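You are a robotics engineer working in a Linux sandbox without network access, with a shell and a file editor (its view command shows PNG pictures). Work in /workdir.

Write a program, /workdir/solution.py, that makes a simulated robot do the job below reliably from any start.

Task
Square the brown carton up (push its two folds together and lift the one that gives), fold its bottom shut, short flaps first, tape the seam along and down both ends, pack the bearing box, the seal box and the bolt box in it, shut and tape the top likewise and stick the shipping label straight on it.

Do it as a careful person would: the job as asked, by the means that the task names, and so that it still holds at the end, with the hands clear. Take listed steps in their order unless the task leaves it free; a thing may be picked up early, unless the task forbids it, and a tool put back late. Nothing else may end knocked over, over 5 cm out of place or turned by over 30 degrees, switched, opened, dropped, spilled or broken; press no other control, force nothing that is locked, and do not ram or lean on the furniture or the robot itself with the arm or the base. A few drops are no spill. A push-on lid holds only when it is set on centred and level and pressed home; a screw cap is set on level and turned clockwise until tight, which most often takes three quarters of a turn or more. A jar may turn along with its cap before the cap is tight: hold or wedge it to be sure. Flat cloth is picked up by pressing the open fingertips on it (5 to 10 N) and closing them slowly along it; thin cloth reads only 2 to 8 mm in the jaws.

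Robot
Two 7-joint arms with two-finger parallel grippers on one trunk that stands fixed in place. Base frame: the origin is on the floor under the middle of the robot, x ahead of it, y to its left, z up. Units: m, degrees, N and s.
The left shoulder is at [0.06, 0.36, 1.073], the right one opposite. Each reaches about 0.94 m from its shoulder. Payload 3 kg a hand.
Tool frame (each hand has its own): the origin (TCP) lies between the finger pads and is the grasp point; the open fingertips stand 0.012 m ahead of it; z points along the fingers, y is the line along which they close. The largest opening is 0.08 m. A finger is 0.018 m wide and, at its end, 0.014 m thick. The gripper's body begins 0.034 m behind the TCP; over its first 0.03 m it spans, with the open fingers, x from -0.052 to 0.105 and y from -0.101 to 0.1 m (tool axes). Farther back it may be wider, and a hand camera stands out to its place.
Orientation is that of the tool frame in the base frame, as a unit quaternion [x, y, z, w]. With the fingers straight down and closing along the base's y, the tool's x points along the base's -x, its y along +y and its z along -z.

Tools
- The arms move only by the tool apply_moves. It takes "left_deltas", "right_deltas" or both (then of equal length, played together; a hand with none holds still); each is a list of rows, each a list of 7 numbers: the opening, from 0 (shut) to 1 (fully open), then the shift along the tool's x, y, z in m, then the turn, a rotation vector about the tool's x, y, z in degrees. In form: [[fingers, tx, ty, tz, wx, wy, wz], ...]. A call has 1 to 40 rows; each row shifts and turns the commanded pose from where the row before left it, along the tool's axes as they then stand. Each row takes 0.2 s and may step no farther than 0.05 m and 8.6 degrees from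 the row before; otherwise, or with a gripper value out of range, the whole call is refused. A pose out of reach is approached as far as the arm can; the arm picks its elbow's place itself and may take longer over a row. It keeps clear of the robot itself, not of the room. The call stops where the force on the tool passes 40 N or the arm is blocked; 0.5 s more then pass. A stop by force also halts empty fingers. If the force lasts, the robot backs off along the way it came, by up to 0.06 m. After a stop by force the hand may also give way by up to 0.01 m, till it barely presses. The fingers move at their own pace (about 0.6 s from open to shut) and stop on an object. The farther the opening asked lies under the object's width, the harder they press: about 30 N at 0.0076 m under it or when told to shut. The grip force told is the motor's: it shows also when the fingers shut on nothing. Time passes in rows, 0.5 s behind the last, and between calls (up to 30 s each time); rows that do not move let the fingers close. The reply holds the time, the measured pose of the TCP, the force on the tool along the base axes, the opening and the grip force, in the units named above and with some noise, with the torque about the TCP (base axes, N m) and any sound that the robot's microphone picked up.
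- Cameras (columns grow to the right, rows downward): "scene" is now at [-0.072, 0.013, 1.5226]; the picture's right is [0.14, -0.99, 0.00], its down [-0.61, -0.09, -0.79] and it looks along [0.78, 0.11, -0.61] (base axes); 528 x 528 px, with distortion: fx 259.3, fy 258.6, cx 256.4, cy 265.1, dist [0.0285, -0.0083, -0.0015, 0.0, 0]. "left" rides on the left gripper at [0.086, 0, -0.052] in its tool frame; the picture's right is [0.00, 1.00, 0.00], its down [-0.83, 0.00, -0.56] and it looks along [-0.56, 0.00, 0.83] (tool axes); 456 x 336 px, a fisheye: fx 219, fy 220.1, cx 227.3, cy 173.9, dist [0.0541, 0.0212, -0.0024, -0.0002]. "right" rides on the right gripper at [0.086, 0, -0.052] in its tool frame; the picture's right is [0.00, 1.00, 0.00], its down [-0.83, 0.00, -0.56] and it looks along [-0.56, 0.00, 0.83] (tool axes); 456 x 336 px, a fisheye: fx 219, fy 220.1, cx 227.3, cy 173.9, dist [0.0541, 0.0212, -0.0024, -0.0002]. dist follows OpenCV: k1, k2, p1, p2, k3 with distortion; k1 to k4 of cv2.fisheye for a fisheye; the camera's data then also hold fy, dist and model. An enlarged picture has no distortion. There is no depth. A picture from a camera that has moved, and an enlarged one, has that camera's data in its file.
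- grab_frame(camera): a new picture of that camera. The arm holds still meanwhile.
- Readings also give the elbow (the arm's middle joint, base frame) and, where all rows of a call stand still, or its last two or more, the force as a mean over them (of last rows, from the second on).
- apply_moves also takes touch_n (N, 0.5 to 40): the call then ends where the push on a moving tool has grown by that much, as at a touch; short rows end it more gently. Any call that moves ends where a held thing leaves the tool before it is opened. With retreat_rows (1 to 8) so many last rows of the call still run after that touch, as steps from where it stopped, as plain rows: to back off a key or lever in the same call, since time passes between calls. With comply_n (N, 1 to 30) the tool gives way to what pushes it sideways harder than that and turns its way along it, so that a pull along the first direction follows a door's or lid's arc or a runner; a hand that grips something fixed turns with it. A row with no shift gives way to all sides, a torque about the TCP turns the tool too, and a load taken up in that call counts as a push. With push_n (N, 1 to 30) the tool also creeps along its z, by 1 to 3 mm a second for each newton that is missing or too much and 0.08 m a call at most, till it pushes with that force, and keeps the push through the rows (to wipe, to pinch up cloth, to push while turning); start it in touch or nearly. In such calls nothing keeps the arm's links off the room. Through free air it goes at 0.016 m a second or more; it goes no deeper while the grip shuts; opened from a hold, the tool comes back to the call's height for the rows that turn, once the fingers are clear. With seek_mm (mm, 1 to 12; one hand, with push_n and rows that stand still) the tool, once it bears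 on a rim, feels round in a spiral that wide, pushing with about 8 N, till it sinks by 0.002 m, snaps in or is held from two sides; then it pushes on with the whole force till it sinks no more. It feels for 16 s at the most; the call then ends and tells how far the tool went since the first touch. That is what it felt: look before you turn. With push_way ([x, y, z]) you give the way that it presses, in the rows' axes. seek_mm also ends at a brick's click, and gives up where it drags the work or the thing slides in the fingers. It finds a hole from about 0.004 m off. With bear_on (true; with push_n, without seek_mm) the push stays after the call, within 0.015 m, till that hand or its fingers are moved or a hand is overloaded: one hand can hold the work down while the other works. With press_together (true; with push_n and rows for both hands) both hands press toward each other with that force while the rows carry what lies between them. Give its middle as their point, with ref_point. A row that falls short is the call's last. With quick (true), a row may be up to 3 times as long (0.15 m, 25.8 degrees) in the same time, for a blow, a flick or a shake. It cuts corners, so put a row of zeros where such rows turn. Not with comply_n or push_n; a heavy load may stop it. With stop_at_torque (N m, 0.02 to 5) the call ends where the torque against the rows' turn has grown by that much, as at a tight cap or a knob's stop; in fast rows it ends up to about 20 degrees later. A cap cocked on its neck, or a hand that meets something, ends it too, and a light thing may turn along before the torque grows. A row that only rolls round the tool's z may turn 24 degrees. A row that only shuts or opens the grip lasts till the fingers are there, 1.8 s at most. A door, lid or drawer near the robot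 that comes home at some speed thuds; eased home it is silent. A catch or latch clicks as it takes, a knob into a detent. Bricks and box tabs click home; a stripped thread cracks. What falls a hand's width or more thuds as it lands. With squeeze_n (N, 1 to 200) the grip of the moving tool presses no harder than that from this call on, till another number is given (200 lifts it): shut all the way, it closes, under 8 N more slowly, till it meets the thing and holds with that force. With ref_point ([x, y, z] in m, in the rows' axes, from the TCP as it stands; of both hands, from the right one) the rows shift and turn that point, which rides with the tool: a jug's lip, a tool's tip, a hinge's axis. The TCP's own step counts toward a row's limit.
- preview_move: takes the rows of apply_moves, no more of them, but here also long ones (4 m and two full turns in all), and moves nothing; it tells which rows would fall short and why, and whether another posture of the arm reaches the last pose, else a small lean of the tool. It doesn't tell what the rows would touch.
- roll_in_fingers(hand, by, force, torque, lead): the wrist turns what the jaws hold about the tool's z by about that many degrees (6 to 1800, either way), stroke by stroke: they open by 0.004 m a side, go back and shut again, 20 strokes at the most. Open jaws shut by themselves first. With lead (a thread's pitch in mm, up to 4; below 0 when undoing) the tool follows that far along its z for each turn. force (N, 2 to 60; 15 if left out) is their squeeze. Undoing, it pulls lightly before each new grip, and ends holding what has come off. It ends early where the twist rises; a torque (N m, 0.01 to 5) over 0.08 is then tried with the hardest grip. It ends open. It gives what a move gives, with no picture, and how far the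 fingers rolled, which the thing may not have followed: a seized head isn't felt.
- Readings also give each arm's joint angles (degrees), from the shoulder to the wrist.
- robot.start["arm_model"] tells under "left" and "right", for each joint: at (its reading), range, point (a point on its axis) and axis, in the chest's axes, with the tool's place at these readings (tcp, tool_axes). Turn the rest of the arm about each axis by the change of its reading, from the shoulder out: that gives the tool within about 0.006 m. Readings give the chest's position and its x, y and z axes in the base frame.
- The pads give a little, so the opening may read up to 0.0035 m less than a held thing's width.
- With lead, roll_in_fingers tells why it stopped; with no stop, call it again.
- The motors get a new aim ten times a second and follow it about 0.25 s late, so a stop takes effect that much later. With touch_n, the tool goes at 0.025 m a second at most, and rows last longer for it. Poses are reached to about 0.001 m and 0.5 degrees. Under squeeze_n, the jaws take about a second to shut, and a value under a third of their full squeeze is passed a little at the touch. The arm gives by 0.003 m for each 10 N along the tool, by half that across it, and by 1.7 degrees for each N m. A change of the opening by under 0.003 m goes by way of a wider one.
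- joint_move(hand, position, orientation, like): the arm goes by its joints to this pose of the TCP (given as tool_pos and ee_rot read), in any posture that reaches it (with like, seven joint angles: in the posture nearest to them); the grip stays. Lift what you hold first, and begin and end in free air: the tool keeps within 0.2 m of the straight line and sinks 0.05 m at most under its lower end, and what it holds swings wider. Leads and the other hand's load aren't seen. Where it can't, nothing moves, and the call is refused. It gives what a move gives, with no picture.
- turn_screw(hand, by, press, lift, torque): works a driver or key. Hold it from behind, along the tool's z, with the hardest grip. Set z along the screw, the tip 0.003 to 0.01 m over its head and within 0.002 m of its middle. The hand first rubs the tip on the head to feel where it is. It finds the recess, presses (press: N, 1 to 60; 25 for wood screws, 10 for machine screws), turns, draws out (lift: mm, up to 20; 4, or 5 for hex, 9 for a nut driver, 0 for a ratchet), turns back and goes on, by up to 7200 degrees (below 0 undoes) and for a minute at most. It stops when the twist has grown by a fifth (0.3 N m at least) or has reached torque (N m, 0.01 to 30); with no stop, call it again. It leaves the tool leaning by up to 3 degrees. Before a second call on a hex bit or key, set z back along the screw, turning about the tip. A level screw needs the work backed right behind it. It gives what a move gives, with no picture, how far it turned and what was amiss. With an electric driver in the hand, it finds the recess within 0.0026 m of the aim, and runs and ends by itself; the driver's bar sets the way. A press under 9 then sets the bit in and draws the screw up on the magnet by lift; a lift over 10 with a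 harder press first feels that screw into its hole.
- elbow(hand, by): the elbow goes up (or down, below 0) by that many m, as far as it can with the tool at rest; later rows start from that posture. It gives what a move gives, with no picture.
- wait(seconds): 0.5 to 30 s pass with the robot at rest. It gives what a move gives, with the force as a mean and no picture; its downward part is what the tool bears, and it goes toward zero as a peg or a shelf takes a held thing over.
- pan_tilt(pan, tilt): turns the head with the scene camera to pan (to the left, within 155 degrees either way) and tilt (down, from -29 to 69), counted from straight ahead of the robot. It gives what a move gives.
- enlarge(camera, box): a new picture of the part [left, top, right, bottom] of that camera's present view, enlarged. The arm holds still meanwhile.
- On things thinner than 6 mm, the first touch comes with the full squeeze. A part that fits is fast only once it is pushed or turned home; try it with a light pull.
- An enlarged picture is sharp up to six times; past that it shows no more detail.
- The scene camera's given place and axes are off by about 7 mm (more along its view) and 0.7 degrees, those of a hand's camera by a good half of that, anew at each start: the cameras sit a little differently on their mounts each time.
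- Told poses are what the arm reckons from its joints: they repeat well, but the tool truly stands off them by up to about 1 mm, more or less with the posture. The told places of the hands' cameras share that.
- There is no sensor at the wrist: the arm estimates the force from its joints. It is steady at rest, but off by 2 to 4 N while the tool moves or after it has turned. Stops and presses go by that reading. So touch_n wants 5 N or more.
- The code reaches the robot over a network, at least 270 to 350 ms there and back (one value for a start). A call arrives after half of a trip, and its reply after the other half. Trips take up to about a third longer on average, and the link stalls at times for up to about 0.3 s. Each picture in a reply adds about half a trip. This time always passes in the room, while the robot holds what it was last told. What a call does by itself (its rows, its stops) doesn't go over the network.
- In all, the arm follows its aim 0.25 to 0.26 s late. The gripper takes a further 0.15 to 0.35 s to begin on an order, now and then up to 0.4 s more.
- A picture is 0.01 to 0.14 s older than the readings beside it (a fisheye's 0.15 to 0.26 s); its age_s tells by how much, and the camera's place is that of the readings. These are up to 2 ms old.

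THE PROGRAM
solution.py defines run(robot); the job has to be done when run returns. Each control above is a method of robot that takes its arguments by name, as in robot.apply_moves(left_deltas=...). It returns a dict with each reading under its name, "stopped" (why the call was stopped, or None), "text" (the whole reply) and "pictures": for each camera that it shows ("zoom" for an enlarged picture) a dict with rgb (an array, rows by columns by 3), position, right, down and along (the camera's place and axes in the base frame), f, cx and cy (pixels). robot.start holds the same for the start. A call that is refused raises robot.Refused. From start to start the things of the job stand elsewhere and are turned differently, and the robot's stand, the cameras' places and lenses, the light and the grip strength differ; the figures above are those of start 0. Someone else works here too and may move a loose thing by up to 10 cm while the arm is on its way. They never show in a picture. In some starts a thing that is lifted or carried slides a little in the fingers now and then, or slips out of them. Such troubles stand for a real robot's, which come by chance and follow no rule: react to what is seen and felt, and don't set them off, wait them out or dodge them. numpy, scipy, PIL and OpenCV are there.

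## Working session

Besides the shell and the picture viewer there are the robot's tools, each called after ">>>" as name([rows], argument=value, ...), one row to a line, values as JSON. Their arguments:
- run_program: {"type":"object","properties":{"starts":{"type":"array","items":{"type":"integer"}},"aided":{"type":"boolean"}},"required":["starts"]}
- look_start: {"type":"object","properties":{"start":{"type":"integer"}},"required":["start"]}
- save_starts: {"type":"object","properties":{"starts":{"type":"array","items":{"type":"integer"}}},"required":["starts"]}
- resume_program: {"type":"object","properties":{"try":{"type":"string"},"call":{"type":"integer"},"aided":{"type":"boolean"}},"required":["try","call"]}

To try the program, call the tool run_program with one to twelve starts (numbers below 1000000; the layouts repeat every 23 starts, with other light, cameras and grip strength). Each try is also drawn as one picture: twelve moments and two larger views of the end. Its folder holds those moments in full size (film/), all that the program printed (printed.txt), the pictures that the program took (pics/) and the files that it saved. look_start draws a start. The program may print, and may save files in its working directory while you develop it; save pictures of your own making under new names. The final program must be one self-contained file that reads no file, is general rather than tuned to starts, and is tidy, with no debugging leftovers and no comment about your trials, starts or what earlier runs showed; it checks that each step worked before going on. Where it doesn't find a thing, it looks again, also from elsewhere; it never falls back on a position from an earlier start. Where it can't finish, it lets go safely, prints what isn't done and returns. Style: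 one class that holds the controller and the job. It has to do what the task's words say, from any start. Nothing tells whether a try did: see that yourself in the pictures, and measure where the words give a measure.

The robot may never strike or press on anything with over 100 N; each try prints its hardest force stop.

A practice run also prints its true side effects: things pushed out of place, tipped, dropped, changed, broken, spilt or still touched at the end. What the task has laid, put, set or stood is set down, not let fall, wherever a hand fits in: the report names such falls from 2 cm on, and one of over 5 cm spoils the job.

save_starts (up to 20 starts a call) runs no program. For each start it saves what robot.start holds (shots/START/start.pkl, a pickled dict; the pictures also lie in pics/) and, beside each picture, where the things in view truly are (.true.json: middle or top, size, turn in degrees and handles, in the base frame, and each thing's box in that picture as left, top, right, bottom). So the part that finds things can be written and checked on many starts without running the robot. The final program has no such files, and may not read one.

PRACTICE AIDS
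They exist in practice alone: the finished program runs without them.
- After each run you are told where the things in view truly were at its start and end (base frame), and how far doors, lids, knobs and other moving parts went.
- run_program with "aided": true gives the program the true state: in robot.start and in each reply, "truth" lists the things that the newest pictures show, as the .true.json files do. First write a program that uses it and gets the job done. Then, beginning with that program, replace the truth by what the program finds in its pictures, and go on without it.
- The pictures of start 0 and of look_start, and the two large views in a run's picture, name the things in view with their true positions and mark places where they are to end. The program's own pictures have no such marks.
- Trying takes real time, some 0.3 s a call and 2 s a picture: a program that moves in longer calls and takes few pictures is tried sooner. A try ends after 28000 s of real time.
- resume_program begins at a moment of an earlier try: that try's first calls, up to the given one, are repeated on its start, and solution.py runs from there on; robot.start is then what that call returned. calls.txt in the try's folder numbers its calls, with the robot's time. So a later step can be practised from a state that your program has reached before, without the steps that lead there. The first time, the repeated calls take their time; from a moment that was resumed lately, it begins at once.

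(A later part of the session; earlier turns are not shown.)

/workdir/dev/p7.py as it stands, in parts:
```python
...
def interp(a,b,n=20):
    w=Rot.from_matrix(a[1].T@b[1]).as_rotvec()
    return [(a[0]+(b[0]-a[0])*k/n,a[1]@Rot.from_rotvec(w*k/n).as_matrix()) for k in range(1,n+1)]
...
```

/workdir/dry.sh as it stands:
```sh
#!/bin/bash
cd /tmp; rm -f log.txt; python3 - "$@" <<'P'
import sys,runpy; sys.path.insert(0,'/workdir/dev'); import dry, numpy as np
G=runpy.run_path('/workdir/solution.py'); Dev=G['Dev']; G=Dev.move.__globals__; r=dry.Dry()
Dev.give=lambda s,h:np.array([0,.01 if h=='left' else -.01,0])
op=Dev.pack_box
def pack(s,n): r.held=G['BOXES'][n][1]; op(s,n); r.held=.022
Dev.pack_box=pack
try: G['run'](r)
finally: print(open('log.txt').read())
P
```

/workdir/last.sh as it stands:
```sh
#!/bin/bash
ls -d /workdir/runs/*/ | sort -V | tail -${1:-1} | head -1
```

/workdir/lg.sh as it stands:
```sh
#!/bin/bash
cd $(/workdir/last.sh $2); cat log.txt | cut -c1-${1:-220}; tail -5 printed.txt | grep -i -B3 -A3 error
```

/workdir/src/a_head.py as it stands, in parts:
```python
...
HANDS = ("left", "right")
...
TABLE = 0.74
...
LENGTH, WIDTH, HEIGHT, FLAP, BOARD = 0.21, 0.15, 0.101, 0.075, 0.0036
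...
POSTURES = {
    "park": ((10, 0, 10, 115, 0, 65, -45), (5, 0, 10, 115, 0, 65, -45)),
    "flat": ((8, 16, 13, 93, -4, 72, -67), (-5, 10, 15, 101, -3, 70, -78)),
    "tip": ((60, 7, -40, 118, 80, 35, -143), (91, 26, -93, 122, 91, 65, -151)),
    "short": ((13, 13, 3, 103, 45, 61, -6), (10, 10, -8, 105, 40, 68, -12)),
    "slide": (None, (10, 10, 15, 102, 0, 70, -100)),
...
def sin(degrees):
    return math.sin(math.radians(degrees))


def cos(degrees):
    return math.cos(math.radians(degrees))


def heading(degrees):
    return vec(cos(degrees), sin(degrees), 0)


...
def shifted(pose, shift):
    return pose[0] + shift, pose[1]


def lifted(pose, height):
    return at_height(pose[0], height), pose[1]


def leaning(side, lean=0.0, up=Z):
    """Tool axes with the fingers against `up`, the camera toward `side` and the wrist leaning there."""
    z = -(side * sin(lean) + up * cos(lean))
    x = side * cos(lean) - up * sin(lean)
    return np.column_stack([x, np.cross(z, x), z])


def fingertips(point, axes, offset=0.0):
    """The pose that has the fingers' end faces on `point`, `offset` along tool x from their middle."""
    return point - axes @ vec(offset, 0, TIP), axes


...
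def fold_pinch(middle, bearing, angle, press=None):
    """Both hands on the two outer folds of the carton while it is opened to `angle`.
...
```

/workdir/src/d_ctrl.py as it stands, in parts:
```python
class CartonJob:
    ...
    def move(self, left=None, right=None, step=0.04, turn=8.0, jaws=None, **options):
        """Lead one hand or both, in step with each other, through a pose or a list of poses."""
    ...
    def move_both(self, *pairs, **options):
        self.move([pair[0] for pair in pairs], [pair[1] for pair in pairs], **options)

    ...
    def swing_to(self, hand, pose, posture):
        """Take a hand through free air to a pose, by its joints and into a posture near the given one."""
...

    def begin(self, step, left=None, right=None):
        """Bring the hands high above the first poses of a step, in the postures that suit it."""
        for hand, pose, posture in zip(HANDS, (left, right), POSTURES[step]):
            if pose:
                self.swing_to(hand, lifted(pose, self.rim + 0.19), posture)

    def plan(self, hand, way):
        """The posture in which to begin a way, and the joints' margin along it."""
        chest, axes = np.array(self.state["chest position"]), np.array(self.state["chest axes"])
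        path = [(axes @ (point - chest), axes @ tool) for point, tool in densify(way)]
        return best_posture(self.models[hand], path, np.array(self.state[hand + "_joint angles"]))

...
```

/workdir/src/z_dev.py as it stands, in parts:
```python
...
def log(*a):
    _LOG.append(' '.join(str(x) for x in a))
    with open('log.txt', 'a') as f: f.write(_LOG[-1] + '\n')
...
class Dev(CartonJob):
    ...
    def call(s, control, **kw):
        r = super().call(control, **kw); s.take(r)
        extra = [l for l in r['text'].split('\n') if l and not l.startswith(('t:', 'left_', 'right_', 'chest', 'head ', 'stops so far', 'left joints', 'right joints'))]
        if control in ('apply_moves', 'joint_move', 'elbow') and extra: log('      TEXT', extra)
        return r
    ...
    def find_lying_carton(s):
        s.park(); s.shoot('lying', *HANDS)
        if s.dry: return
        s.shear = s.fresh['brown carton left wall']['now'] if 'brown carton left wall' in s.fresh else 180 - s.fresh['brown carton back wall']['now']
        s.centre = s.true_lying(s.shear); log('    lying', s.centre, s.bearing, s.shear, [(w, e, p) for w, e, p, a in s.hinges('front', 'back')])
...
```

>>> run_program(starts=[9], aided=true)

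```text
start 9: the program ran to its end; ended at 13 s after 10 calls; force stops 0; side effects: none; picture: runs/043_start9/film.png
truly, at the start (base frame, m): bearing box middle [0.65, 0.34, 0.752], turned -93.0 degrees; brown carton inside top [0.685, 0.06, 0.818], turned -90.0 degrees; seal box middle [0.66, 0.24, 0.75], turned -86.0 degrees; bolt box middle [0.91, 0.175, 0.757], turned -93.0 degrees; shipping label middle [0.815, 0.335, 0.815], turned -90.0 degrees; brown carton back bottom flap middle [0.641, -0.09, 0.751], turned to 0.0 degrees (shut 90.0, open 0.0); brown carton right bottom flap middle [0.645, -0.12, 0.744], turned to -0.0 degrees (shut 90.0, open 0.0); brown carton front bottom flap middle [0.641, 0.06, 0.742], turned to 0.0 degrees (shut 90.0, open 0.0); brown carton left bottom flap middle [0.645, 0.09, 0.748], turned to 0.0 degrees (shut 90.0, open 0.0); brown carton back wall middle [0.73, -0.09, 0.751], turned to 178.0 degrees (shut 90.0, open 0.0); brown carton left wall middle [0.73, 0.09, 0.748], turned to 2.0 degrees (shut 90.0, open 0.0); brown carton back top flap middle [0.819, -0.09, 0.751], turned to 0.0 degrees (shut 90.0, open 0.0); brown carton front top flap middle [0.819, 0.06, 0.742], turned to 0.0 degrees (shut 90.0, open 0.0); brown carton left top flap middle [0.815, 0.09, 0.748], turned to 0.0 degrees (shut 90.0, open 0.0); blue tape gun middle [0.754, -0.356, 0.769], turned 10.0 degrees
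truly, at the end (base frame, m): bearing box middle [0.65, 0.34, 0.752], turned -93.0 degrees; brown carton inside top [0.685, 0.06, 0.818], turned -90.0 degrees; seal box middle [0.66, 0.24, 0.75], turned -86.0 degrees; bolt box middle [0.91, 0.175, 0.757], turned -93.0 degrees; shipping label middle [0.815, 0.335, 0.815], turned -90.0 degrees; brown carton left wall middle [0.73, 0.09, 0.748], turned to 2.0 degrees (shut 90.0, open 0.0); brown carton left bottom flap middle [0.645, 0.09, 0.748], turned to 0.0 degrees (shut 90.0, open 0.0); brown carton left top flap middle [0.815, 0.09, 0.748], turned to 0.0 degrees (shut 90.0, open 0.0); brown carton front bottom flap middle [0.641, 0.06, 0.742], turned to 0.0 degrees (shut 90.0, open 0.0); brown carton front top flap middle [0.819, 0.06, 0.742], turned to 0.0 degrees (shut 90.0, open 0.0); brown carton back wall middle [0.73, -0.09, 0.751], turned to 178.0 degrees (shut 90.0, open 0.0); brown carton back bottom flap middle [0.641, -0.09, 0.751], turned to 0.0 degrees (shut 90.0, open 0.0); brown carton back top flap middle [0.819, -0.09, 0.751], turned to 0.0 degrees (shut 90.0, open 0.0); label feeder middle [0.841, 0.335, 0.777], turned -90.0 degrees
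truly, parts that move: brown carton back bottom flap turns from 90 (shut) to 0 (open) degrees: 0 at the start, 0 to 0 on the way, 0 at the end; brown carton right bottom flap turns from 90 (shut) to 0 (open) degrees: -0 at the start, -0 to -0 on the way, -0 at the end; brown carton front bottom flap turns from 90 (shut) to 0 (open) degrees: 0 at the start, 0 to 0 on the way, 0 at the end; brown carton left bottom flap turns from 90 (shut) to 0 (open) degrees: 0 at the start, 0 to 0 on the way, 0 at the end; brown carton back wall turns from 90 (shut) to 0 (open) degrees: 178 at the start, 178 to 178 on the way, 178 at the end; brown carton left wall turns from 90 (shut) to 0 (open) degrees: 2 at the start, 2 to 2 on the way, 2 at the end; brown carton back top flap turns from 90 (shut) to 0 (open) degrees: 0 at the start, 0 to 0 on the way, 0 at the end; brown carton front top flap turns from 90 (shut) to 0 (open) degrees: 0 at the start, 0 to 0 on the way, 0 at the end
```

```bash
cd /workdir; ./lg.sh 200
```

```text
== 0 bringing the carton to the work spot t=0.0
  park:384             t1 | l [ 434  361 1087] e[-0.2  0.   0.4] F[-1  1 -2] o80 | r [ 520  -67 1086] e[-0.5  0.  -0.2] F[-2  1  0] o80 w2.0[0.0,0.0,0.0,-0.0]
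    flat [ 0.73  -0.015  0.   ] 0.0
  slide_flat_car:415   jm left [ 21  35   4  63  -3  82 -66]
FAILED joint_move was refused: it found no way there; nothing moved {'left': array([ 21,  35,   4,  63,  -3,  82, -66]), 'right': array([  6, -10,   6, 118,   8,  68, -50])}
```

```bash
cd /workdir; python3 - <<'P'
s=open('src/d_ctrl.py').read()
old=s[s.index("    def begin(self"):s.index("    def plan(self")]
new='''    def begin(self, step, left=None, right=None):
        """Bring the hands high above the first poses of a step, in the postures that suit it."""
        hovers = {hand: lifted(pose, self.rim + 0.19) for hand, pose in zip(HANDS, (left, right)) if pose}
        for hand, hover in hovers.items():
            aside = Y * (0.1 if hand == "left" else -0.1) * (len(hovers) - 1) * (hand == "left" or 1)
            self.swing_to(hand, shifted(hover, aside), POSTURES[step][HANDS.index(hand)])
        if len(hovers) == 2:
            self.move(**hovers)

'''
new=new.replace(' * (hand == "left" or 1)','')
open('src/d_ctrl.py','w').write(s.replace(old,new))
P
./build.py; ./dry.sh | cut -c1-170 | head -40
```

```text
== 0 bringing the carton to the work spot t=0
== 1 opening the carton t=1.5
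== 2 squaring its corners t=25.99999999999995
== 3 standing it bottom up t=38.49999999999997
== 4 folding the short bottom flaps t=52.30000000000008
== 5 folding the long bottom flaps t=65.50000000000021
fold_long_flap:561   marg L55(j2) R48(j4) q4 80/118 q6 61/25 ely 0.27 gap -8 err 0 | [12,44,27,81,-21,61,-73] [8,19,17,118,35,25,-71] hh 3
fold_long_flap:563   marg L57(j2) R56(j4) q4 74/118 q6 64/25 ely 0.34 gap -13 err 0 | [-6,42,39,79,5,66,-92] [8,19,17,118,35,25,-71] hh 81
fold_long_flap:565   marg L55(j2) R52(j6) q4 79/122 q6 59/19 ely 0.34 gap 0 err 0 | [7,43,32,81,-6,59,-81] [-5,22,30,122,60,19,-99] hh 8
fold_long_flap:566   marg L56(j2) R45(j4) q4 81/122 q6 59/20 ely 0.28 gap 3 err 0 | [7,43,32,81,-6,59,-81] [-11,6,29,129,59,30,-97] hh 90
== 6 taping the bottom t=107.30000000000068
    plan right [-31  29  34  97 -18  60  -1] margin 15 cpu 0.3
tape_seam:657        marg L56(j6) R18(j7) q4 117/58 q6 23/35 ely 0.27 gap 169 err 0 | [19,23,17,117,-26,23,31] [-23,74,54,58,55,44,101] hh inf
tape_seam:658        marg L56(j6) R18(j7) q4 117/61 q6 23/41 ely 0.27 gap 197 err 0 | [19,23,17,117,-26,23,31] [-27,68,57,68,58,41,101] hh inf
tape_seam:659        marg L56(j6) R20(j7) q4 117/69 q6 23/13 ely 0.27 gap 32 err 0 | [19,23,17,117,-26,23,31] [-52,62,89,113,84,13,30] hh 17
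tape_seam:661        marg L48(j2) R37(j2) q4 70/113 q6 26/13 ely 0.40 gap 15 err 0 | [-13,51,49,81,-1,61,-92] [-52,62,89,113,84,13,30] hh 149
tape_seam:665        marg L46(j2) R14(j5) q4 83/135 q6 57/27 ely 0.36 gap 139 err 0 | [-11,53,48,83,-2,57,-92] [-38,27,75,146,146,55,-69] hh inf
tape_seam:667        marg L46(j2) R16(j5) q4 83/142 q6 57/45 ely 0.36 gap 132 err 0 | [-11,53,48,83,-2,57,-92] [-53,30,92,146,148,46,-49] hh inf
tape_seam:668        marg L46(j2) R11(j5) q4 83/131 q6 57/20 ely 0.36 gap 161 err 0 | [-11,53,48,83,-2,57,-92] [-66,41,109,131,138,20,-39] hh inf
== 7 turning the carton upright t=194.29999999999805
== 8 spreading the top flaps t=232.19999999999675
== 9 packing the bearing box t=244.59999999999638
    plan left [  5  15   3 114 -32  58 -66] margin 25 cpu 0.2
== 10 packing the seal box t=268.7999999999956
park:387             marg L38(j4) R41(j4) q4 44/133 q6 100/59 ely 0.17 gap 163 err 0 | [35,54,12,44,-28,100,-48] [-3,-15,-1,133,8,59,-68] hh inf
    plan left [ 11  20   7 106 -31  65 -59] margin 25 cpu 0.1
== 11 packing the bolt box t=291.19999999999465
park:387             marg L38(j4) R41(j4) q4 44/133 q6 101/59 ely 0.17 gap 162 err 0 | [35,54,12,44,-29,101,-48] [-3,-15,-1,133,8,59,-68] hh inf
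    plan left [  13   58    1   57   -1   35 -180] margin 22 cpu 0.1
drag_box:757         marg L24(j2) R41(j4) q4 47/133 q6 27/59 ely 0.29 gap 499 err 0 | [13,75,1,47,-1,27,-180] [-3,-15,-1,133,8,59,-68] hh inf
drag_box:758         marg L21(j2) R41(j4) q4 45/133 q6 27/59 ely 0.29 gap 489 err 0 | [14,65,1,59,-1,57,-179] [-3,-15,-1,133,8,59,-68] hh inf
    plan left [ 28  57 -19  46   0  82 -77] margin 25 cpu 0.1
pack_box:781         marg L26(j2) R41(j4) q4 47/133 q6 65/59 ely 0.24 gap 439 err 0 | [27,73,-17,47,2,65,-73] [-3,-15,-1,133,8,59,-68] hh inf
pack_box:782         marg L26(j2) R41(j4) q4 47/133 q6 65/59 ely 0.24 gap 448 err 0 | [27,73,-17,47,2,65,-73] [-3,-15,-1,133,8,59,-68] hh inf
pack_box:785         marg L33(j2) R41(j4) q4 45/133 q6 68/59 ely 0.24 gap 186 err 0 | [48,47,-17,62,-1,81,-55] [-3,-15,-1,133,8,59,-68] hh inf
== 12 raising the top flaps t=324.5999999999932
== 13 folding the short top flaps t=333.09999999999286
== 14 folding the long top flaps t=357.79999999999177
fold_long_flap:561   marg L49(j2) R48(j4) q4 81/117 q6 54/18 ely 0.26 gap -8 err 0 | [13,50,25,81,-23,54,-72] [9,27,17,117,42,18,-80] hh 3
fold_long_flap:563   marg L51(j2) R51(j6) q4 79/117 q6 57/18 ely 0.34 gap -13 err 0 | [-7,48,40,82,2,59,-93] [9,27,17,117,42,18,-80] hh 81
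```

>>> run_program(starts=[9], aided=true)

```text
start 9: the program ran to its end; ended at 135 s after 67 calls; force stops 0; side effects: none; picture: runs/044_start9/film.png
truly, at the start (base frame, m): bearing box middle [0.65, 0.34, 0.752], turned -93.0 degrees; brown carton inside top [0.685, 0.06, 0.818], turned -90.0 degrees; seal box middle [0.66, 0.24, 0.75], turned -86.0 degrees; bolt box middle [0.91, 0.175, 0.757], turned -93.0 degrees; shipping label middle [0.815, 0.335, 0.815], turned -90.0 degrees; brown carton back bottom flap middle [0.641, -0.09, 0.751], turned to 0.0 degrees (shut 90.0, open 0.0); brown carton right bottom flap middle [0.645, -0.12, 0.744], turned to -0.0 degrees (shut 90.0, open 0.0); brown carton front bottom flap middle [0.641, 0.06, 0.742], turned to 0.0 degrees (shut 90.0, open 0.0); brown carton left bottom flap middle [0.645, 0.09, 0.748], turned to 0.0 degrees (shut 90.0, open 0.0); brown carton back wall middle [0.73, -0.09, 0.751], turned to 178.0 degrees (shut 90.0, open 0.0); brown carton left wall middle [0.73, 0.09, 0.748], turned to 2.0 degrees (shut 90.0, open 0.0); brown carton back top flap middle [0.819, -0.09, 0.751], turned to 0.0 degrees (shut 90.0, open 0.0); brown carton front top flap middle [0.819, 0.06, 0.742], turned to 0.0 degrees (shut 90.0, open 0.0); brown carton left top flap middle [0.815, 0.09, 0.748], turned to 0.0 degrees (shut 90.0, open 0.0); blue tape gun middle [0.754, -0.356, 0.769], turned 10.0 degrees
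truly, at the end (base frame, m): brown carton middle [0.662, -0.027, 0.742], turned -90.0 degrees; bearing box middle [0.65, 0.34, 0.752], turned -93.0 degrees; seal box middle [0.66, 0.24, 0.75], turned -86.0 degrees; bolt box middle [0.91, 0.175, 0.757], turned -93.0 degrees; shipping label middle [0.815, 0.335, 0.815], turned -90.0 degrees; brown carton back wall middle [0.662, -0.052, 0.893], turned to 99.5 degrees (shut 90.0, open 0.0); brown carton back bottom flap middle [0.573, -0.052, 0.893], turned to 0.0 degrees (shut 90.0, open 0.0); brown carton back top flap middle [0.75, -0.052, 0.893], turned to 0.0 degrees (shut 90.0, open 0.0); brown carton right wall middle [0.662, -0.146, 0.817], turned to 80.5 degrees (shut 90.0, open 0.0); brown carton right bottom flap middle [0.577, -0.146, 0.817], turned to 0.0 degrees (shut 90.0, open 0.0); brown carton right top flap middle [0.747, -0.146, 0.817], turned to 0.0 degrees (shut 90.0, open 0.0); brown carton left wall middle [0.662, 0.067, 0.818], turned to 80.5 degrees (shut 90.0, open 0.0); brown carton left bottom flap middle [0.577, 0.067, 0.818], turned to -0.0 degrees (shut 90.0, open 0.0); brown carton left top flap middle [0.747, 0.067, 0.818], turned to -0.0 degrees (shut 90.0, open 0.0); brown carton front bottom flap middle [0.573, -0.027, 0.742], turned to 0.1 degrees (shut 90.0, open 0.0); blue tape gun middle [0.754, -0.356, 0.769], turned 10.0 degrees
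truly, parts that move: brown carton back bottom flap turns from 90 (shut) to 0 (open) degrees: 0 at the start, 0 to 0 on the way, 0 at the end; brown carton right bottom flap turns from 90 (shut) to 0 (open) degrees: -0 at the start, -0 to -0 on the way, 0 at the end; brown carton front bottom flap turns from 90 (shut) to 0 (open) degrees: 0 at the start, 0 to 0.1 on the way, 0.1 at the end; brown carton left bottom flap turns from 90 (shut) to 0 (open) degrees: 0 at the start, 0 to 0 on the way, -0 at the end; brown carton back wall turns from 90 (shut) to 0 (open) degrees: 178 at the start, 45 to 178 on the way, 99.5 at the end; brown carton left wall turns from 90 (shut) to 0 (open) degrees: 2 at the start, 2 to 135 on the way, 80.5 at the end; brown carton back top flap turns from 90 (shut) to 0 (open) degrees: 0 at the start, 0 to 0 on the way, 0 at the end; brown carton front top flap turns from 90 (shut) to 0 (open) degrees: 0 at the start, 0 to 0.1 on the way, 0 at the end
```

```bash
cd /workdir; ./lg.sh 200
```

```text
== 0 bringing the carton to the work spot t=0.0
  park:387             t1 | l [ 434  361 1087] e[-0.3  0.1  0.5] F[-1  2 -2] o80 | r [ 520  -67 1086] e[-0.5  0.  -0.1] F[-1  1  0] o80 w2.0[0.0,0.0,0.0,-0.0]
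    flat [ 0.73  -0.015  0.   ] 0.0
  slide_flat_car:418   jm left [ 14  27   2  76  -1  77 -74]
  slide_flat_car:418   jm right [ 12  25   1  79   0  76 -76]
  slide_flat_car:418   t16 | l [ 730   70 1106] e[-0.3  0.  -0.3] F[-3  6  2] o80 | r [ 730 -100 1106] e[ 0.1  0.1 -0.1] F[0 1 5] o80 w2.0[0.0,0.0,0.0,-0.0]
  slide_flat_car:419   t19 | l [730  70 776] e[-0.3 -0.1 -0.6] F[-3  5  4] o48 | r [ 730 -100  776] e[ 0.3 -0.2 -1. ] F[1 0 5] o48 w2.0[0.0,0.0,0.0,-0.0]
  slide_flat_car:420   t20 | l [730  71 763] e[-0.   0.7  5.9] F[-8  8 15] o48 | r [ 731 -100  765] e[0.8 0.1 7.7] F[-3 -1 15] o49 w2.0[0.1,0.0,0.0,-0.0]
  slide_flat_car:421   t24 | l [662  27 763] e[2.4 2.  6. ] F[ 1 11 13] o47 | r [ 663 -144  765] e[2.9 1.4 7.9] F[ 5  0 18] o47 w2.0[0.1,0.0,0.0,-0.0]
  slide_flat_car:423   t26 | l [659  25 773] e[-1.2 -0.2  0.8] F[-2  6  2] o48 | r [ 659 -145  772] e[-1.   0.  -0.5] F[ 1 -1  4] o48 w2.0[0.1,0.0,0.0,-0.0]
  park:387             t29 | l [ 660   24 1086] e[ 0.2 -0.7 -1. ] F[-4  6  4] o48 | r [ 660 -145 1087] e[-0.5  0.   0.1] F[0 0 6] o48 w2.0[0.1,0.0,0.0,-0.0]
  park:394             t36 | l [ 565  105 1166] e[-0.1  0.3  0. ] F[-2  4  3] o80 | r [ 566 -224 1166] e[ 0.6  0.5 -0.2] F[0 0 3] o80 w2.0[0.1,0.0,0.0,-0.0]
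    flat [ 0.661 -0.06   0.   ] 0.0
== 1 opening the carton t=35.9
  open_carton:433      jm left [ -1  10  13 100  -2  70 -77]
  open_carton:433      jm right [ -9   8  10 103  -2  69 -88]
  open_carton:433      t43 | l [ 660  137 1106] e[-0.5  0.6 -0.2] F[-4  7  3] o80 | r [ 662 -257 1107] e[ 0.5 -0.3  0.6] F[1 1 3] o80 w2.0[0.1,0.0,0.0,-0.0]
  open_carton:434      t46 | l [661 136 776] e[0.3 0.  0.5] F[-4  6  4] o48 | r [ 661 -256  773] e[ 0.1 -0.   0.3] F[1 1 5] o48 w2.0[0.1,0.0,0.0,-0.0]
  open_carton:435      t49 | l [663 128 755] e[ 2.2 15.6  0.3] F[-6 38 10] o48 | r [ 662 -249  752] e[  1.3 -16.3  -0.7] F[  3 -31   4] o48 w2.0[0.1,0.0,0.0,-0.0]
  open_carton:436      t61 | l [664   7 897] e[3.3 7.2 3.8] F[-4 24 11] o48 | r [ 662 -182  894] e[ 1.5 -9.6 -1.5] F[  1 -18   4] o48 w135.0[0.1,0.0,0.0,-0.0]
  open_carton:437      t65 | l [661  64 864] e[ 0.4  0.5 -0.1] F[-3  6  4] o48 | r [ 661 -216  865] e[-0.1  0.6 -0.4] F[2 1 7] o48 w73.8[0.1,0.0,-0.0,-0.0]
  open_carton:439      t66 | l [660  93 894] e[-0.6 -0.2 -0.3] F[-2  6  4] o48 | r [ 661 -246  896] e[-0.2  0.1  0.2] F[1 1 6] o48 w73.8[0.1,0.0,-0.0,-0.0]
== 2 squaring its corners t=66.2
  park:387             t68 | l [ 661   94 1086] e[-0.4  0.4  0. ] F[-2  5  3] o48 | r [ 661 -247 1087] e[ 0.  -0.1  0.1] F[3 1 5] o48 w73.8[0.1,0.0,-0.0,-0.0]
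  park:394             t74 | l [ 565  104 1166] e[ 0.2 -0.1 -0.1] F[-2  4  1] o80 | r [ 565 -225 1167] e[ 0.4 -0.2  0.5] F[2 0 6] o80 w73.8[0.1,0.0,-0.0,-0.0]
    lying [ 0.661  -0.0281  0.    ] 0.0 73.8 [('front', 'bottom', array([ 0.61 , -0.028,  0.742])), ('back', 'top', array([ 0.712, -0.07 ,  0.89 ])), ('back', 'bottom', array([ 0.61, -0.07,  0.89]))]
  true_corners:454     jm right [  6  17  18  91  -6  72 -65]
  true_corners:455     t78 | r [ 661 -120  918] e[-0.2  0.3  0.1] F[1 2 5] o48 w73.8[0.1,0.0,-0.0,0.0]
  true_corners:456     t82 | r [662 -77 910] e[ 0.9 -0.6  4.3] F[ 1 -2 12] o48 w89.7[0.1,0.0,-0.0,0.0]
  true_corners:457     t84 | r [662 -77 919] e[ 0.6 -0.6 -0.5] F[1 0 4] o48 w80.7[0.1,0.0,-0.0,0.0]
  park:387             t86 | r [ 660  -77 1087] e[-0.5 -0.3  0.5] F[2 1 4] o48 w80.5[0.1,0.0,-0.0,0.0]
  park:394             t90 | r [ 565 -224 1167] e[0.3 0.1 0.1] F[1 2 5] o80 w80.5[0.1,0.0,-0.0,0.0]
    lying [ 0.6617 -0.0272  0.    ] 0.0 80.5 [('front', 'bottom', array([ 0.611, -0.027,  0.742])), ('back', 'top', array([ 0.712, -0.052,  0.893])), ('back', 'bottom', array([ 0.611, -0.052,  0.893])
  true_corners:454     jm right [  8  19  18  89  -6  73 -63]
  true_corners:455     t95 | r [ 662 -100  922] e[ 0.5  1.4 -0.1] F[2 0 6] o48 w80.5[0.1,0.0,-0.0,0.0]
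  true_corners:456     t98 | r [662 -74 910] e[0.7 1.8 4.3] F[-2 -1 12] o48 w90.9[0.1,0.0,-0.0,0.0]
  true_corners:457     t100 | r [662 -76 918] e[ 0.4  0.4 -1. ] F[0 2 4] o48 w80.7[0.1,0.0,-0.0,0.0]
  park:387             t102 | r [ 662  -76 1086] e[-0.1  0.4 -0.2] F[1 0 4] o48 w80.5[0.1,0.0,-0.0,0.0]
  park:394             t106 | r [ 565 -225 1166] e[-0.  -0.6 -0.2] F[2 0 4] o80 w80.5[0.1,0.0,-0.0,0.0]
    lying [ 0.6617 -0.0272  0.    ] 0.0 80.5 [('front', 'bottom', array([ 0.611, -0.027,  0.742])), ('back', 'top', array([ 0.712, -0.052,  0.893])), ('back', 'bottom', array([ 0.611, -0.052,  0.893])
  true_corners:454     jm right [  8  19  18  89  -6  73 -63]
  true_corners:455     t112 | r [ 662 -102  922] e[ 0.2 -0.6 -0.4] F[0 2 4] o48 w80.5[0.1,0.0,-0.0,0.0]
  true_corners:456     t115 | r [662 -76 910] e[ 0.2 -0.1  4.4] F[-1  0 11] o48 w90.7[0.1,0.0,-0.0,0.0]
  true_corners:457     t117 | r [662 -75 920] e[0.1 0.6 0.3] F[ 1 -1  5] o48 w80.5[0.1,0.0,-0.0,0.0]
  park:387             t119 | r [ 661  -76 1087] e[-0.4  0.1  0.3] F[0 0 2] o48 w80.5[0.1,0.0,-0.0,0.0]
  park:394             t122 | r [ 565 -224 1166] e[-0.3  0.2  0. ] F[2 0 3] o80 w80.5[0.1,0.0,-0.0,0.0]
    lying [ 0.6617 -0.0272  0.    ] 0.0 80.5 [('front', 'bottom', array([ 0.611, -0.027,  0.742])), ('back', 'top', array([ 0.712, -0.052,  0.893])), ('back', 'bottom', array([ 0.611, -0.052,  0.893])
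  true_corners:454     jm right [  8  19  18  89  -6  73 -63]
  true_corners:455     t128 | r [ 662 -103  922] e[ 0.  -1.  -0.2] F[2 1 4] o48 w80.5[0.1,0.0,-0.0,0.0]
  true_corners:456     t131 | r [662 -76 910] e[0.5 0.1 4.3] F[ 0 -2 12] o48 w90.9[0.1,0.0,-0.0,0.0]
  true_corners:457     t134 | r [661 -76 919] e[-0.6  0.1  0.1] F[1 2 6] o48 w80.5[0.1,0.0,-0.0,0.0]
FAILED the carton's corners do not stay square {'left': array([  3,  -4,  22, 110,   7,  67, -38]), 'right': array([ 11,  31,  16, 100, -11,  51, -58])}
```

```bash
cd /workdir; ls runs | tr '\n' ' '; cat dev/sq.py; for r in 018 019 020; do echo == $r; cut -c1-170 runs/${r}_*/log.txt | grep -n walls | tail -22; done
```

```text
002_start0 004_start8 005_start8 006_start8 007_start8 008_start8 009_start8 010_start8 011_start8 012_start8 013_start8 014_start8 015_start8 016_start9 017_start9 018_start9 019_start9 020_start9 021_start9 022_start9 023_start9 024_start9 025_start9 026_start9 027_start9 028_start9 029_start9 030_start9 031_start9 032_start9 033_start9 034_start9 035_start9 036_start9 037_start9 038_start9 039_start9 040_start9 041_start9 042_start9 043_start9 044_start9 L,W=0.21,0.15
def sq_pose(a,x,yM,pre):
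    """a: opening angle; hands pinch the two folds, diagonal brought level"""
    ar=math.radians(a)
    d=math.sqrt(L*L+W*W+2*L*W*math.cos(ar))
    gC=math.atan2(L*math.sin(ar),W+L*math.cos(ar))
    phi=gC*np.interp(a,[12,45],[1,0])
    hC=W*math.sin(gC-phi); hA=hC+d*math.sin(phi)
    half=d*math.cos(phi)/2+0.0036*math.sin(ar/2)-0.0005
    tl=np.interp(a,[40,110],[0,25]); tr=np.interp(a,[60,110],[0,10])
    RL=rot(X,-tl)@down(-90); RR=rot(X,tr)@down(90)
    zt=np.interp(a,[5,30],[0.0045,0.0])
    lift=np.interp(a,[12,45],[0,0.004])
    pA=A(x,yM+half-pre,0.7436+hA+lift); pC=A(x,yM-half+pre,0.7436+hC+lift)
    pL=pA-RL@A(-0.009,0,zt); pR=pC-RR@A(-0.009,0,zt)
    pL[2]=max(pL[2],0.753); pR[2]=max(pR[2],0.753)
    return (pL,RL),(pR,RR)
def square(b,x,yM,top=100,verbose=False):
    b.go(right=(A(x,yM-0.2,0.85),down(90)),left=(A(x,yM+0.2,0.85),down(-90)),gl=0.6,gr=0.6)
    l,r=sq_pose(2,x,yM,-0.006)
    b.go(left=l[0]+A(0,0,0.01),right=r[0]+A(0,0,0.01),v=0.02); b.go(left=l,right=r,v=0.003)
    l,r=sq_pose(2,x,yM,0.016); b.go(left=l,right=r,v=0.004)
    sweep(b,x,yM,2,top)
PRE=lambda a:np.interp(a,[2,6,12,25,45],[0.016,0.016,0.011,0.007,0.003])
def sweep(b,x,yM,a0,a1):
    aa=[a0]
    while abs(aa[-1]-a1)>1e-6: aa.append(aa[-1]+np.clip(a1-aa[-1],-3,1 if aa[-1]<12 else 3))
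    P=[sq_pose(a,x,yM,PRE(a)) for a in aa[1:]]
    b.play({'left':[p[0] for p in P],'right':[p[1] for p in P]})
== 018
3:    walls 133.0 None bot LRFB [0.0, 0.0, 0.0, 0.0] top [0.0, None, 0.0, 0.0] [None, None, None]
5:    walls 119.4 None bot LRFB [0.0, 0.0, 0.0, 0.0] top [0.0, None, 0.0, 0.0] [None, None, None]
7:    walls 109.7 None bot LRFB [0.0, 0.0, 0.0, 0.0] top [0.0, None, 0.0, 0.0] [None, None, None]
9:    walls 81.3 None bot LRFB [0.0, 0.0, -0.0, 0.0] top [0.0, None, -0.0, 0.0] [None, None, None]
11:    walls 81.3 None bot LRFB [0.0, 0.0, 0.0, 0.0] top [0.0, None, -0.0, 0.0] [None, None, None]
12:    walls 81.3 None bot LRFB [0.0, 0.0, 0.0, 0.0] top [0.0, None, -0.0, 0.0] [None, None, None]
14:    walls 81.3 None bot LRFB [0.0, 0.0, 0.0, 0.0] top [0.0, None, -0.0, 0.0] [None, None, None]
16:    walls 81.3 None bot LRFB [0.0, 0.0, 0.0, 0.0] top [0.0, None, -0.0, 0.0] [None, None, None]
18:    walls 81.3 None bot LRFB [0.0, 0.0, 0.0, 0.0] top [0.0, None, -0.0, 0.0] [None, None, None]
20:    walls 81.3 None bot LRFB [0.0, 0.0, 0.0, 0.0] top [0.0, None, -0.0, 0.0] [None, None, None]
== 019
1:    walls 81.3 81.3 bot LRFB [0.0, 0.0, None, 0.0] top [0.0, 0.0, None, 0.0] [[0.73, 0.011, 0.742], -90.0, 0]
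== 020
5:    walls 90.3 90.3 bot LRFB [0.0, 0.0, 0.0, 0.0] top [0.0, 0.0, None, 0.0] [[0.733, 0.013, 0.742], -90.0, 0]
7:    walls 91.0 90.9 bot LRFB [0.0, 0.0, 0.0, 0.0] top [0.0, 0.0, None, 0.0] [[0.732, 0.013, 0.77], -91.0, 1]
9:    walls 91.4 91.4 bot LRFB [0.0, 0.0, 0.0, 0.0] top [0.0, 0.0, None, 0.0] [[0.582, -0.04, 0.894], -90.0, 91]
15:    walls 90.2 90.2 bot LRFB [0.0, 0.0, 0.0, 0.0] top [0.0, 0.0, 0.5, 1.6] [[0.581, -0.039, 0.866], -90.0, 90]
17:    walls 90.2 90.2 bot LRFB [0.0, 0.0, 0.0, 0.0] top [0.0, 0.0, 0.5, 1.6] [[0.581, -0.039, 0.866], -90.0, 90]
```

```bash
cd /workdir; for r in 018 019; do echo == $r; sed -n '/^def run/,$p' runs/${r}_*/solution.py | cut -c1-200; cut -c1-200 runs/${r}_*/log.txt | head -30; done
```

```text
== 018
def run(robot):
    b=B(robot); x=0.73; yM=-0.015
    b.cmd=dict(zip(('left','right'),opening(132,x,yM)))
    b.upd(robot.wait(seconds=25)); b.show()
    for a0 in (129,120,111,102,93):
        play2(b,[opening(a,x,yM) for a in (a0,a0-3,a0-6)]); b.show(a0-6); b.carton()
    b.go(left=b.pose('left')[0]+A(0,0.04,0.03),right=b.pose('right')[0]+A(0,-0.04,0.03),v=0.02); b.carton()
    for t in (2,5,15,30):
        b.upd(robot.wait(seconds=t)); b.show(); b.carton()
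 t 46.6 | l p[0.7339 0.0783 0.8989] e[3.9 7.2 5.4] F[-2.9 22.1 11.2] o0.0481 | r p[ 0.7312 -0.1102  0.8937] e[ 1.2 -8.4 -2.1] F[  0.3 -17.4   1.2] o0.0481
123 t 48.1 | l p[0.7305 0.0834 0.8913] e[0.5 0.7 0.5] F[-2.5  7.4  5.4] o0.0481 | r p[ 0.7302 -0.1134  0.893 ] e[ 0.2 -0.  -0.1] F[ 0.2 -2.1  5.3] o0.0481
    walls 133.0 None bot LRFB [0.0, 0.0, 0.0, 0.0] top [0.0, None, 0.0, 0.0] [None, None, None]
114 t 49.5 | l p[0.7304 0.0934 0.8856] e[ 0.4 -0.5 -0.4] F[-2.3  4.8  4. ] o0.0481 | r p[ 0.7296 -0.125   0.8876] e[-0.4 -0.4 -0.6] F[1.6 0.  3.5] o0.0481
    walls 119.4 None bot LRFB [0.0, 0.0, 0.0, 0.0] top [0.0, None, 0.0, 0.0] [None, None, None]
105 t 51.0 | l p[0.7304 0.1049 0.8796] e[ 0.4  0.1 -0.1] F[-2.6  5.7  4.2] o0.0481 | r p[ 0.7298 -0.1348  0.8813] e[-0.2  0.6 -0.6] F[-0.1  1.9  7.4] o0.0481
    walls 109.7 None bot LRFB [0.0, 0.0, 0.0, 0.0] top [0.0, None, 0.0, 0.0] [None, None, None]
96 t 52.5 | l p[0.7299 0.1143 0.8724] e[-0.1 -0.8  0. ] F[-2.4  4.9  3.1] o0.0481 | r p[ 0.7295 -0.1453  0.8736] e[-0.5  0.3 -0.8] F[0.1 0.5 4.4] o0.0481
    walls 81.3 None bot LRFB [0.0, 0.0, -0.0, 0.0] top [0.0, None, -0.0, 0.0] [None, None, None]
87 t 54.1 | l p[0.7306 0.1244 0.8643] e[ 0.6 -0.4  0.3] F[-3.2  6.5  4. ] o0.0481 | r p[ 0.7301 -0.1555  0.8662] e[ 0.1 -0.4  0.5] F[0.6 0.7 4.5] o0.0481
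    walls 81.3 None bot LRFB [0.0, 0.0, 0.0, 0.0] top [0.0, None, -0.0, 0.0] [None, None, None]
    walls 81.3 None bot LRFB [0.0, 0.0, 0.0, 0.0] top [0.0, None, -0.0, 0.0] [None, None, None]
 t 58.6 | l p[0.7304 0.165  0.894 ] e[0.4 0.2 0. ] F[-2.5  5.5  3.3] o0.0481 | r p[ 0.7293 -0.1952  0.8955] e[-0.7 -0.1 -0.2] F[0.8 0.4 5.4] o0.0481
    walls 81.3 None bot LRFB [0.0, 0.0, 0.0, 0.0] top [0.0, None, -0.0, 0.0] [None, None, None]
 t 64.5 | l p[0.7304 0.165  0.894 ] e[0.4 0.2 0. ] F[-2.5  5.5  3.5] o0.0481 | r p[ 0.7293 -0.1952  0.8955] e[-0.7 -0.1 -0.2] F[ 0.  -0.1  5.5] o0.0481
    walls 81.3 None bot LRFB [0.0, 0.0, 0.0, 0.0] top [0.0, None, -0.0, 0.0] [None, None, None]
 t 80.4 | l p[0.7304 0.165  0.894 ] e[0.4 0.2 0. ] F[-2.7  6.8  3.2] o0.0481 | r p[ 0.7293 -0.1952  0.8955] e[-0.7 -0.1 -0.2] F[ 3.3 -0.6  3.8] o0.0481
    walls 81.3 None bot LRFB [0.0, 0.0, 0.0, 0.0] top [0.0, None, -0.0, 0.0] [None, None, None]
 t 111.3 | l p[0.7304 0.165  0.894 ] e[0.4 0.2 0. ] F[-2.2  6.4  3. ] o0.0481 | r p[ 0.7293 -0.1952  0.8955] e[-0.7 -0.1 -0.2] F[-0.8  1.   5.1] o0.0481
    walls 81.3 None bot LRFB [0.0, 0.0, 0.0, 0.0] top [0.0, None, -0.0, 0.0] [None, None, None]
== 019
def run(robot):
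    b=B(robot); x=0.73
    b.go(left=b.pose('left')[0]+A(0,0.1,0.1),right=b.pose('right')[0]+A(0,0,0.08)); b.carton()
    ang=lambda:b.truth['brown carton left wall']['now']
    def top(a,press): return A(x,-0.04-0.15*math.cos(math.radians(a)),0.7436+0.15*math.sin(math.radians(a))+0.0036+0.012-press)
    for goal,hold in((90,0),(100,0),(100,10),(110,0),(110,10),(75,0),(60,0)):
        a0=ang()
        b.go(right=(top(a0,-0.01),down(90)),v=0.02); b.go(right=top(a0,0.004),v=0.005); b.show('pressed',['right'])
        b.go(right=[top(a,0.004) for a in np.linspace(a0,goal,8)[1:]],v=0.01); b.show('dragged',['right']); a1=ang()
        if hold: b.upd(robot.wait(seconds=hold))
        b.go(right=top(goal,-0.004),v=0.002); b.go(right=top(90,-0.02)); print('goal',goal,hold,'from',a0,'got',a1,'rest',ang())
    walls 81.3 81.3 bot LRFB [0.0, 0.0, None, 0.0] top [0.0, 0.0, None, 0.0] [[0.73, 0.011, 0.742], -90.0, 0]
pressed t 61.4 | r p[ 0.7311 -0.0616  0.9077] e[1.1 1.1 4.2] F[-2.7 -0.4 12.4] o0.0478
dragged t 63.7 | r p[ 0.7313 -0.0385  0.9096] e[1.3 1.5 4.4] F[-3.9  0.4 14.3] o0.0478
goal 90 0 from 81.3 got 90.2 rest 89.8
pressed t 69.2 | r p[ 0.7311 -0.0388  0.9095] e[1.1 1.7 4.3] F[-4.5  1.9 14.9] o0.0478
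dragged t 71.5 | r p[ 0.7311 -0.0123  0.9071] e[1.1 1.7 4.2] F[ 2.7 -0.1 12.9] o0.0478
goal 100 0 from 89.8 got 100.4 rest 92.4
pressed t 76.7 | r p[ 0.731  -0.0316  0.9092] e[1.  2.1 4.1] F[-2.3  1.6 16. ] o0.0478
dragged t 79.1 | r p[ 0.731  -0.012   0.9071] e[1.  2.  4.2] F[-0.6 -0.4 11.9] o0.0478
goal 100 10 from 92.4 got 100.4 rest 91.9
pressed t 95.5 | r p[ 0.7311 -0.0335  0.9093] e[1.1 1.5 4.2] F[ 1.1  1.5 14.7] o0.0478
dragged t 97.7 | r p[0.731  0.0131 0.8998] e[1.  1.8 3.6] F[ 0.3  3.4 12.7] o0.0478
goal 110 0 from 91.9 got 110.6 rest 93.0
pressed t 103.2 | r p[ 0.731  -0.0308  0.9094] e[1.  1.3 4.4] F[-2.2 -1.1 13.9] o0.0478
dragged t 105.5 | r p[0.7312 0.0134 0.9001] e[1.2 2.1 3.9] F[ 0.   2.7 11.5] o0.0478
goal 110 10 from 93.0 got 110.3 rest 93.0
pressed t 121.9 | r p[ 0.7308 -0.0305  0.9093] e[0.8 1.6 4.3] F[-0.2  0.5 12.1] o0.0481
dragged t 124.2 | r p[ 0.7311 -0.0789  0.9039] e[ 1.1 -0.1  3.8] F[-2.  -0.3 12. ] o0.0481
goal 75 0 from 93.0 got 74.1 rest 74.2
pressed t 130.2 | r p[ 0.7313 -0.0812  0.9036] e[ 1.3 -0.4  4.1] F[-1.5 -0.1 14. ] o0.0478
dragged t 132.5 | r p[ 0.7307 -0.1149  0.884 ] e[ 0.7  0.1 -1.1] F[0.4 0.3 5. ] o0.0481
goal 60 0 from 74.2 got 55.6 rest 61.5
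```

```bash
cd /workdir; for r in 016 017; do echo == $r; sed -n '/^def run/,$p' runs/${r}_*/solution.py | cut -c1-200; cut -c1-200 runs/${r}_*/log.txt | tail -22; done; head -12 runs/018*/calls.txt; sed -n '/^def opening/,/^def run/p' runs/018*/solution.py; grep -n "" runs/044*/calls.txt | sed -n 20,32p | cut -c1-100
```

```text
== 016
def run(robot):
    b=B(robot)
    pick_gun(b)
    psi=60; zt=0.7525
    h=A(math.cos(math.radians(psi)),math.sin(math.radians(psi)),0); t=np.cross(Z,h); w=-h
    S=A(0.72,-0.13,zt+0.012)
    gp=lambda s,z,th:gun_pose(S+t*s+Z*z,-Z,w,th)
    b.go(left=(A(0.70,0.12,0.80),down(0)),gl=0.3); b.go(left=A(0.70,0.12,0.765),v=0.01); b.go(left=A(0.70,0.12,0.757),v=0.003)
    b.go(right=A(0.65,-0.35,1.05))
    b.jm('right',*gp(0,0.08,38),like=[-24,57,37,80,88,49,80]); print(b.last['right_joint angles'])
    b.go(right=gp(0,0.01,38),v=0.01)
    def to(s,z,th,n=5,pic=True):
        nonlocal cur
        P=[gp(*(cur+(A(s,z,th)-cur)*k/n)) for k in range(1,n+1)]
        r=b.play({'right':P}); cur=A(s,z,th)
        p,R=b.meas('right'); d=p+R@ROLLER-(S+t*s+Z*z)
        print((round(s,4),round(z,4),th),'roller err',np.round(A(d@t,d@h,d[2])*1000,1),'F',np.round([b.F('right')@t,b.F('right')[2]],1),b.last['right_opening'])
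        if pic: b.scene_zoom(S+t*(s-0.03)+Z*z,24)
        return d
    cur=A(0,0.01,38)
    z=0.01
    while z>-0.02:
        z-=0.004
        if to(0,z,38,2,pic=False)[2]>0.007: break
    to(0,z,38,1)
    to(0.01,z,38,pic=False);to(0.02,z,35); to(0.07,z,25); 
    to(0.09,0.02,25); to(0.09,0.04,45); to(0.09,0.07,60); to(0.10,0.09,72); to(0.13,0.11,72)
pick 0.022
== 017
def run(robot):
    b=B(robot); x=0.73; yM=-0.015
    square(b,x,yM,132); b.carton()
    b.upd(robot.wait(seconds=5)); b.show()
    play2(b,[opening(a,x,yM) for a in range(129,95,-3)]); b.carton(); b.show()
    K=A([96,level(96),20,7,.004],[90,35,0,0,.002],[84,15,-10,0,0],[80,0,-15,0,0])
    for k0,k1 in zip(K,K[1:]):
        play2(b,[pinch(k[0],k[1],x,yM,0.003,k[2],k[3],k[4]) for k in np.linspace(k0,k1,9)[1:]]); b.carton(); b.show(); b.scene_zoom(A(x,yM,0.83),60)
    for a in (74,68,60):
        play2(b,[pinch(a,0,x,yM+(80-a)*0.0017,0.003,-15)]*2); b.carton()
    b.go(left=b.pose('left')[0]+A(0,0.03,0.08),right=b.pose('right')[0]+A(0,-0.03,0.05),v=0.02); b.carton()
    b.upd(robot.wait(seconds=5));  b.scene_zoom(A(x,yM,0.83),60); b.carton()
    for k,t in b.truth.items():
        if 'wall' in k or k=='brown carton': print(t)
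    walls 135.0 None bot LRFB [0.0, 0.0, 0.0, 0.0] top [0.0, None, 0.0, 0.0] [None, None, None]
 t 26.6 | l p[0.7338 0.0784 0.8986] e[3.8 7.3 5.1] F[-2.7 22.5  9.8] o0.0481 | r p[ 0.7315 -0.1106  0.8938] e[ 1.5 -8.8 -2. ] F[  0.1 -17.8   1.3] o0.0481
    walls 80.7 None bot LRFB [0.0, 0.0, -0.0, 0.0] top [0.0, None, 0.0, 0.0] [None, None, None]
 t 30.0 | l p[0.7299 0.1146 0.8722] e[-0.1 -0.5 -0.2] F[-2.3  5.2  2.2] o0.0481 | r p[ 0.7295 -0.1452  0.8741] e[-0.5  0.4 -0.3] F[-0.4 -0.2  5.9] o0.0481
    walls 82.4 None bot LRFB [0.0, 0.0, 0.0, 0.0] top [0.0, None, 0.3, 0.0] [None, None, None]
 t 33.2 | l p[0.7307 0.1154 0.9167] e[ 0.7  0.6 -0.6] F[-3.1  4.6  3.6] o0.0481 | r p[ 0.7326 -0.1435  0.8476] e[ 2.6  1.3 15.6] F[-3.8 -1.9 32.2] o0.0481
   TEXT ['stops so far: 1, the hardest at 44 N', 'stopped in row 3 (right hand): the force on the tool passed its limit at 44 N (the readings are from after the stop); the commanded pose is now the me
    walls 83.1 83.1 bot LRFB [0.0, 0.0, 0.1, 0.0] top [0.0, None, 0.3, 0.0] [[0.731, 0.011, 0.742], -90.0, 0]
 t 35.2 | l p[0.7308 0.1148 0.9203] e[0. 0. 0.] F[-2.8  6.1  3.2] o0.0481 | r p[ 0.735  -0.1409  0.8487] e[0. 0. 0.] F[-1.7  0.2  9.3] o0.0481
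1 3.1 s apply_moves
2 5.1 s apply_moves
3 6.8 s apply_moves
4 8.8 s apply_moves
5 17.8 s apply_moves
6 20.7 s apply_moves
7 46.6 s wait
8 48.1 s apply_moves
9 49.5 s apply_moves
10 51.0 s apply_moves
11 52.5 s apply_moves
12 54.1 s apply_moves
def opening(a,x,yM,pre=None):
    return pinch(a,level(a)*np.interp(a,[12,45],[0,1]),x,yM,PRE(a) if pre is None else pre,np.interp(a,[40,110],[0,25]),np.interp(a,[60,110],[0,10]),np.interp(a,[12,45],[0,0.004]))
def play2(b,P,**kw): return b.play({'left':[p[0] for p in P],'right':[p[1] for p in P]},**kw)
def square(b,x,yM,top=100):
    b.go(right=(A(x,yM-0.2,0.85),down(90)),left=(A(x,yM+0.2,0.85),down(-90)),gl=0.6,gr=0.6)
    l,r=opening(2,x,yM,-0.006)
    b.go(left=l[0]+A(0,0,0.01),right=r[0]+A(0,0,0.01),v=0.02); b.go(left=l,right=r,v=0.003)
    l,r=opening(2,x,yM); b.go(left=l,right=r,v=0.004)
    play2(b,[opening(a,x,yM) for a in [*range(3,12),*range(12,top+1,3)]])
def run(robot):
20:20 41.0 s joint_move
21:21 43.2 s apply_moves
22:22 45.9 s apply_moves
23:23 49.0 s apply_moves
24:24 58.0 s apply_moves
25:25 60.8 s apply_moves
26:26 64.7 s apply_moves
27:27 66.2 s apply_moves
28:28 68.1 s apply_moves
29:29 70.0 s joint_move
30:30 71.8 s joint_move
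31:31 73.5 s apply_moves
32:32 73.8 s grab_frame
```

```bash
cd /workdir; mkdir -p exp; cat > exp/x1.py <<'P'
def x1(s):
    def pinch(angle, press=None):
        middle = s.centre - heading(s.bearing + 90) * np.interp(angle, [30, 120], [0, 0.026])
        return fold_pinch(middle, s.bearing, angle, press)
    s.aim=dict(zip(HANDS,pinch(132))); s.jaws=dict.fromkeys(HANDS,0.6); s.parked=set()
    def on_top(shear, press):
        side = heading(s.bearing + 90)
        top = s.centre - side * (0.05 + WIDTH * cos(shear)) + Z * (TABLE + 2 * BOARD + WIDTH * sin(shear))
        return fingertips(top - Z * press, leaning(-side))
    ang=lambda:s.truth['brown carton left wall']['now']
    s.call('wait',seconds=HOLD)
    s.move_both(*[pinch(angle) for angle in range(129, 86, -3)])
    side = heading(s.bearing + 90)
    s.move_both([shifted(pose, side * away + Z * 0.03) for pose, away in zip(pinch(87), (0.03, -0.03))], step=0.02)
    s.find_lying_carton(); s.begin('flat',right=on_top(ang(),0))
    for goal,hold in ((105,0),(125,0),(125,10),(125,30)):
        a0=ang(); s.move(right=on_top(a0,-0.015),jaws=0.6); s.move(right=[on_top(a,0.004) for a in np.linspace(a0,goal,9)],step=0.005); a1=ang()
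        if hold: s.call('wait',seconds=hold)
        s.move(right=[on_top(a,0.004) for a in np.linspace(goal,100,5)],step=0.005)
        s.move(right=on_top(100,-0.012),step=0.004); s.move(right=on_top(90,-0.02)); log('GOAL',goal,hold,'from',a0,'got',a1,'rest',ang())
HOLD=10
EXPERIMENT={1:x1}
P
./build.py --from 44 1 --to 1 --exp exp/x1.py --nosave
```

```text
resume 044_start9 call ['16', '35.9', 's', 'apply_moves']
```

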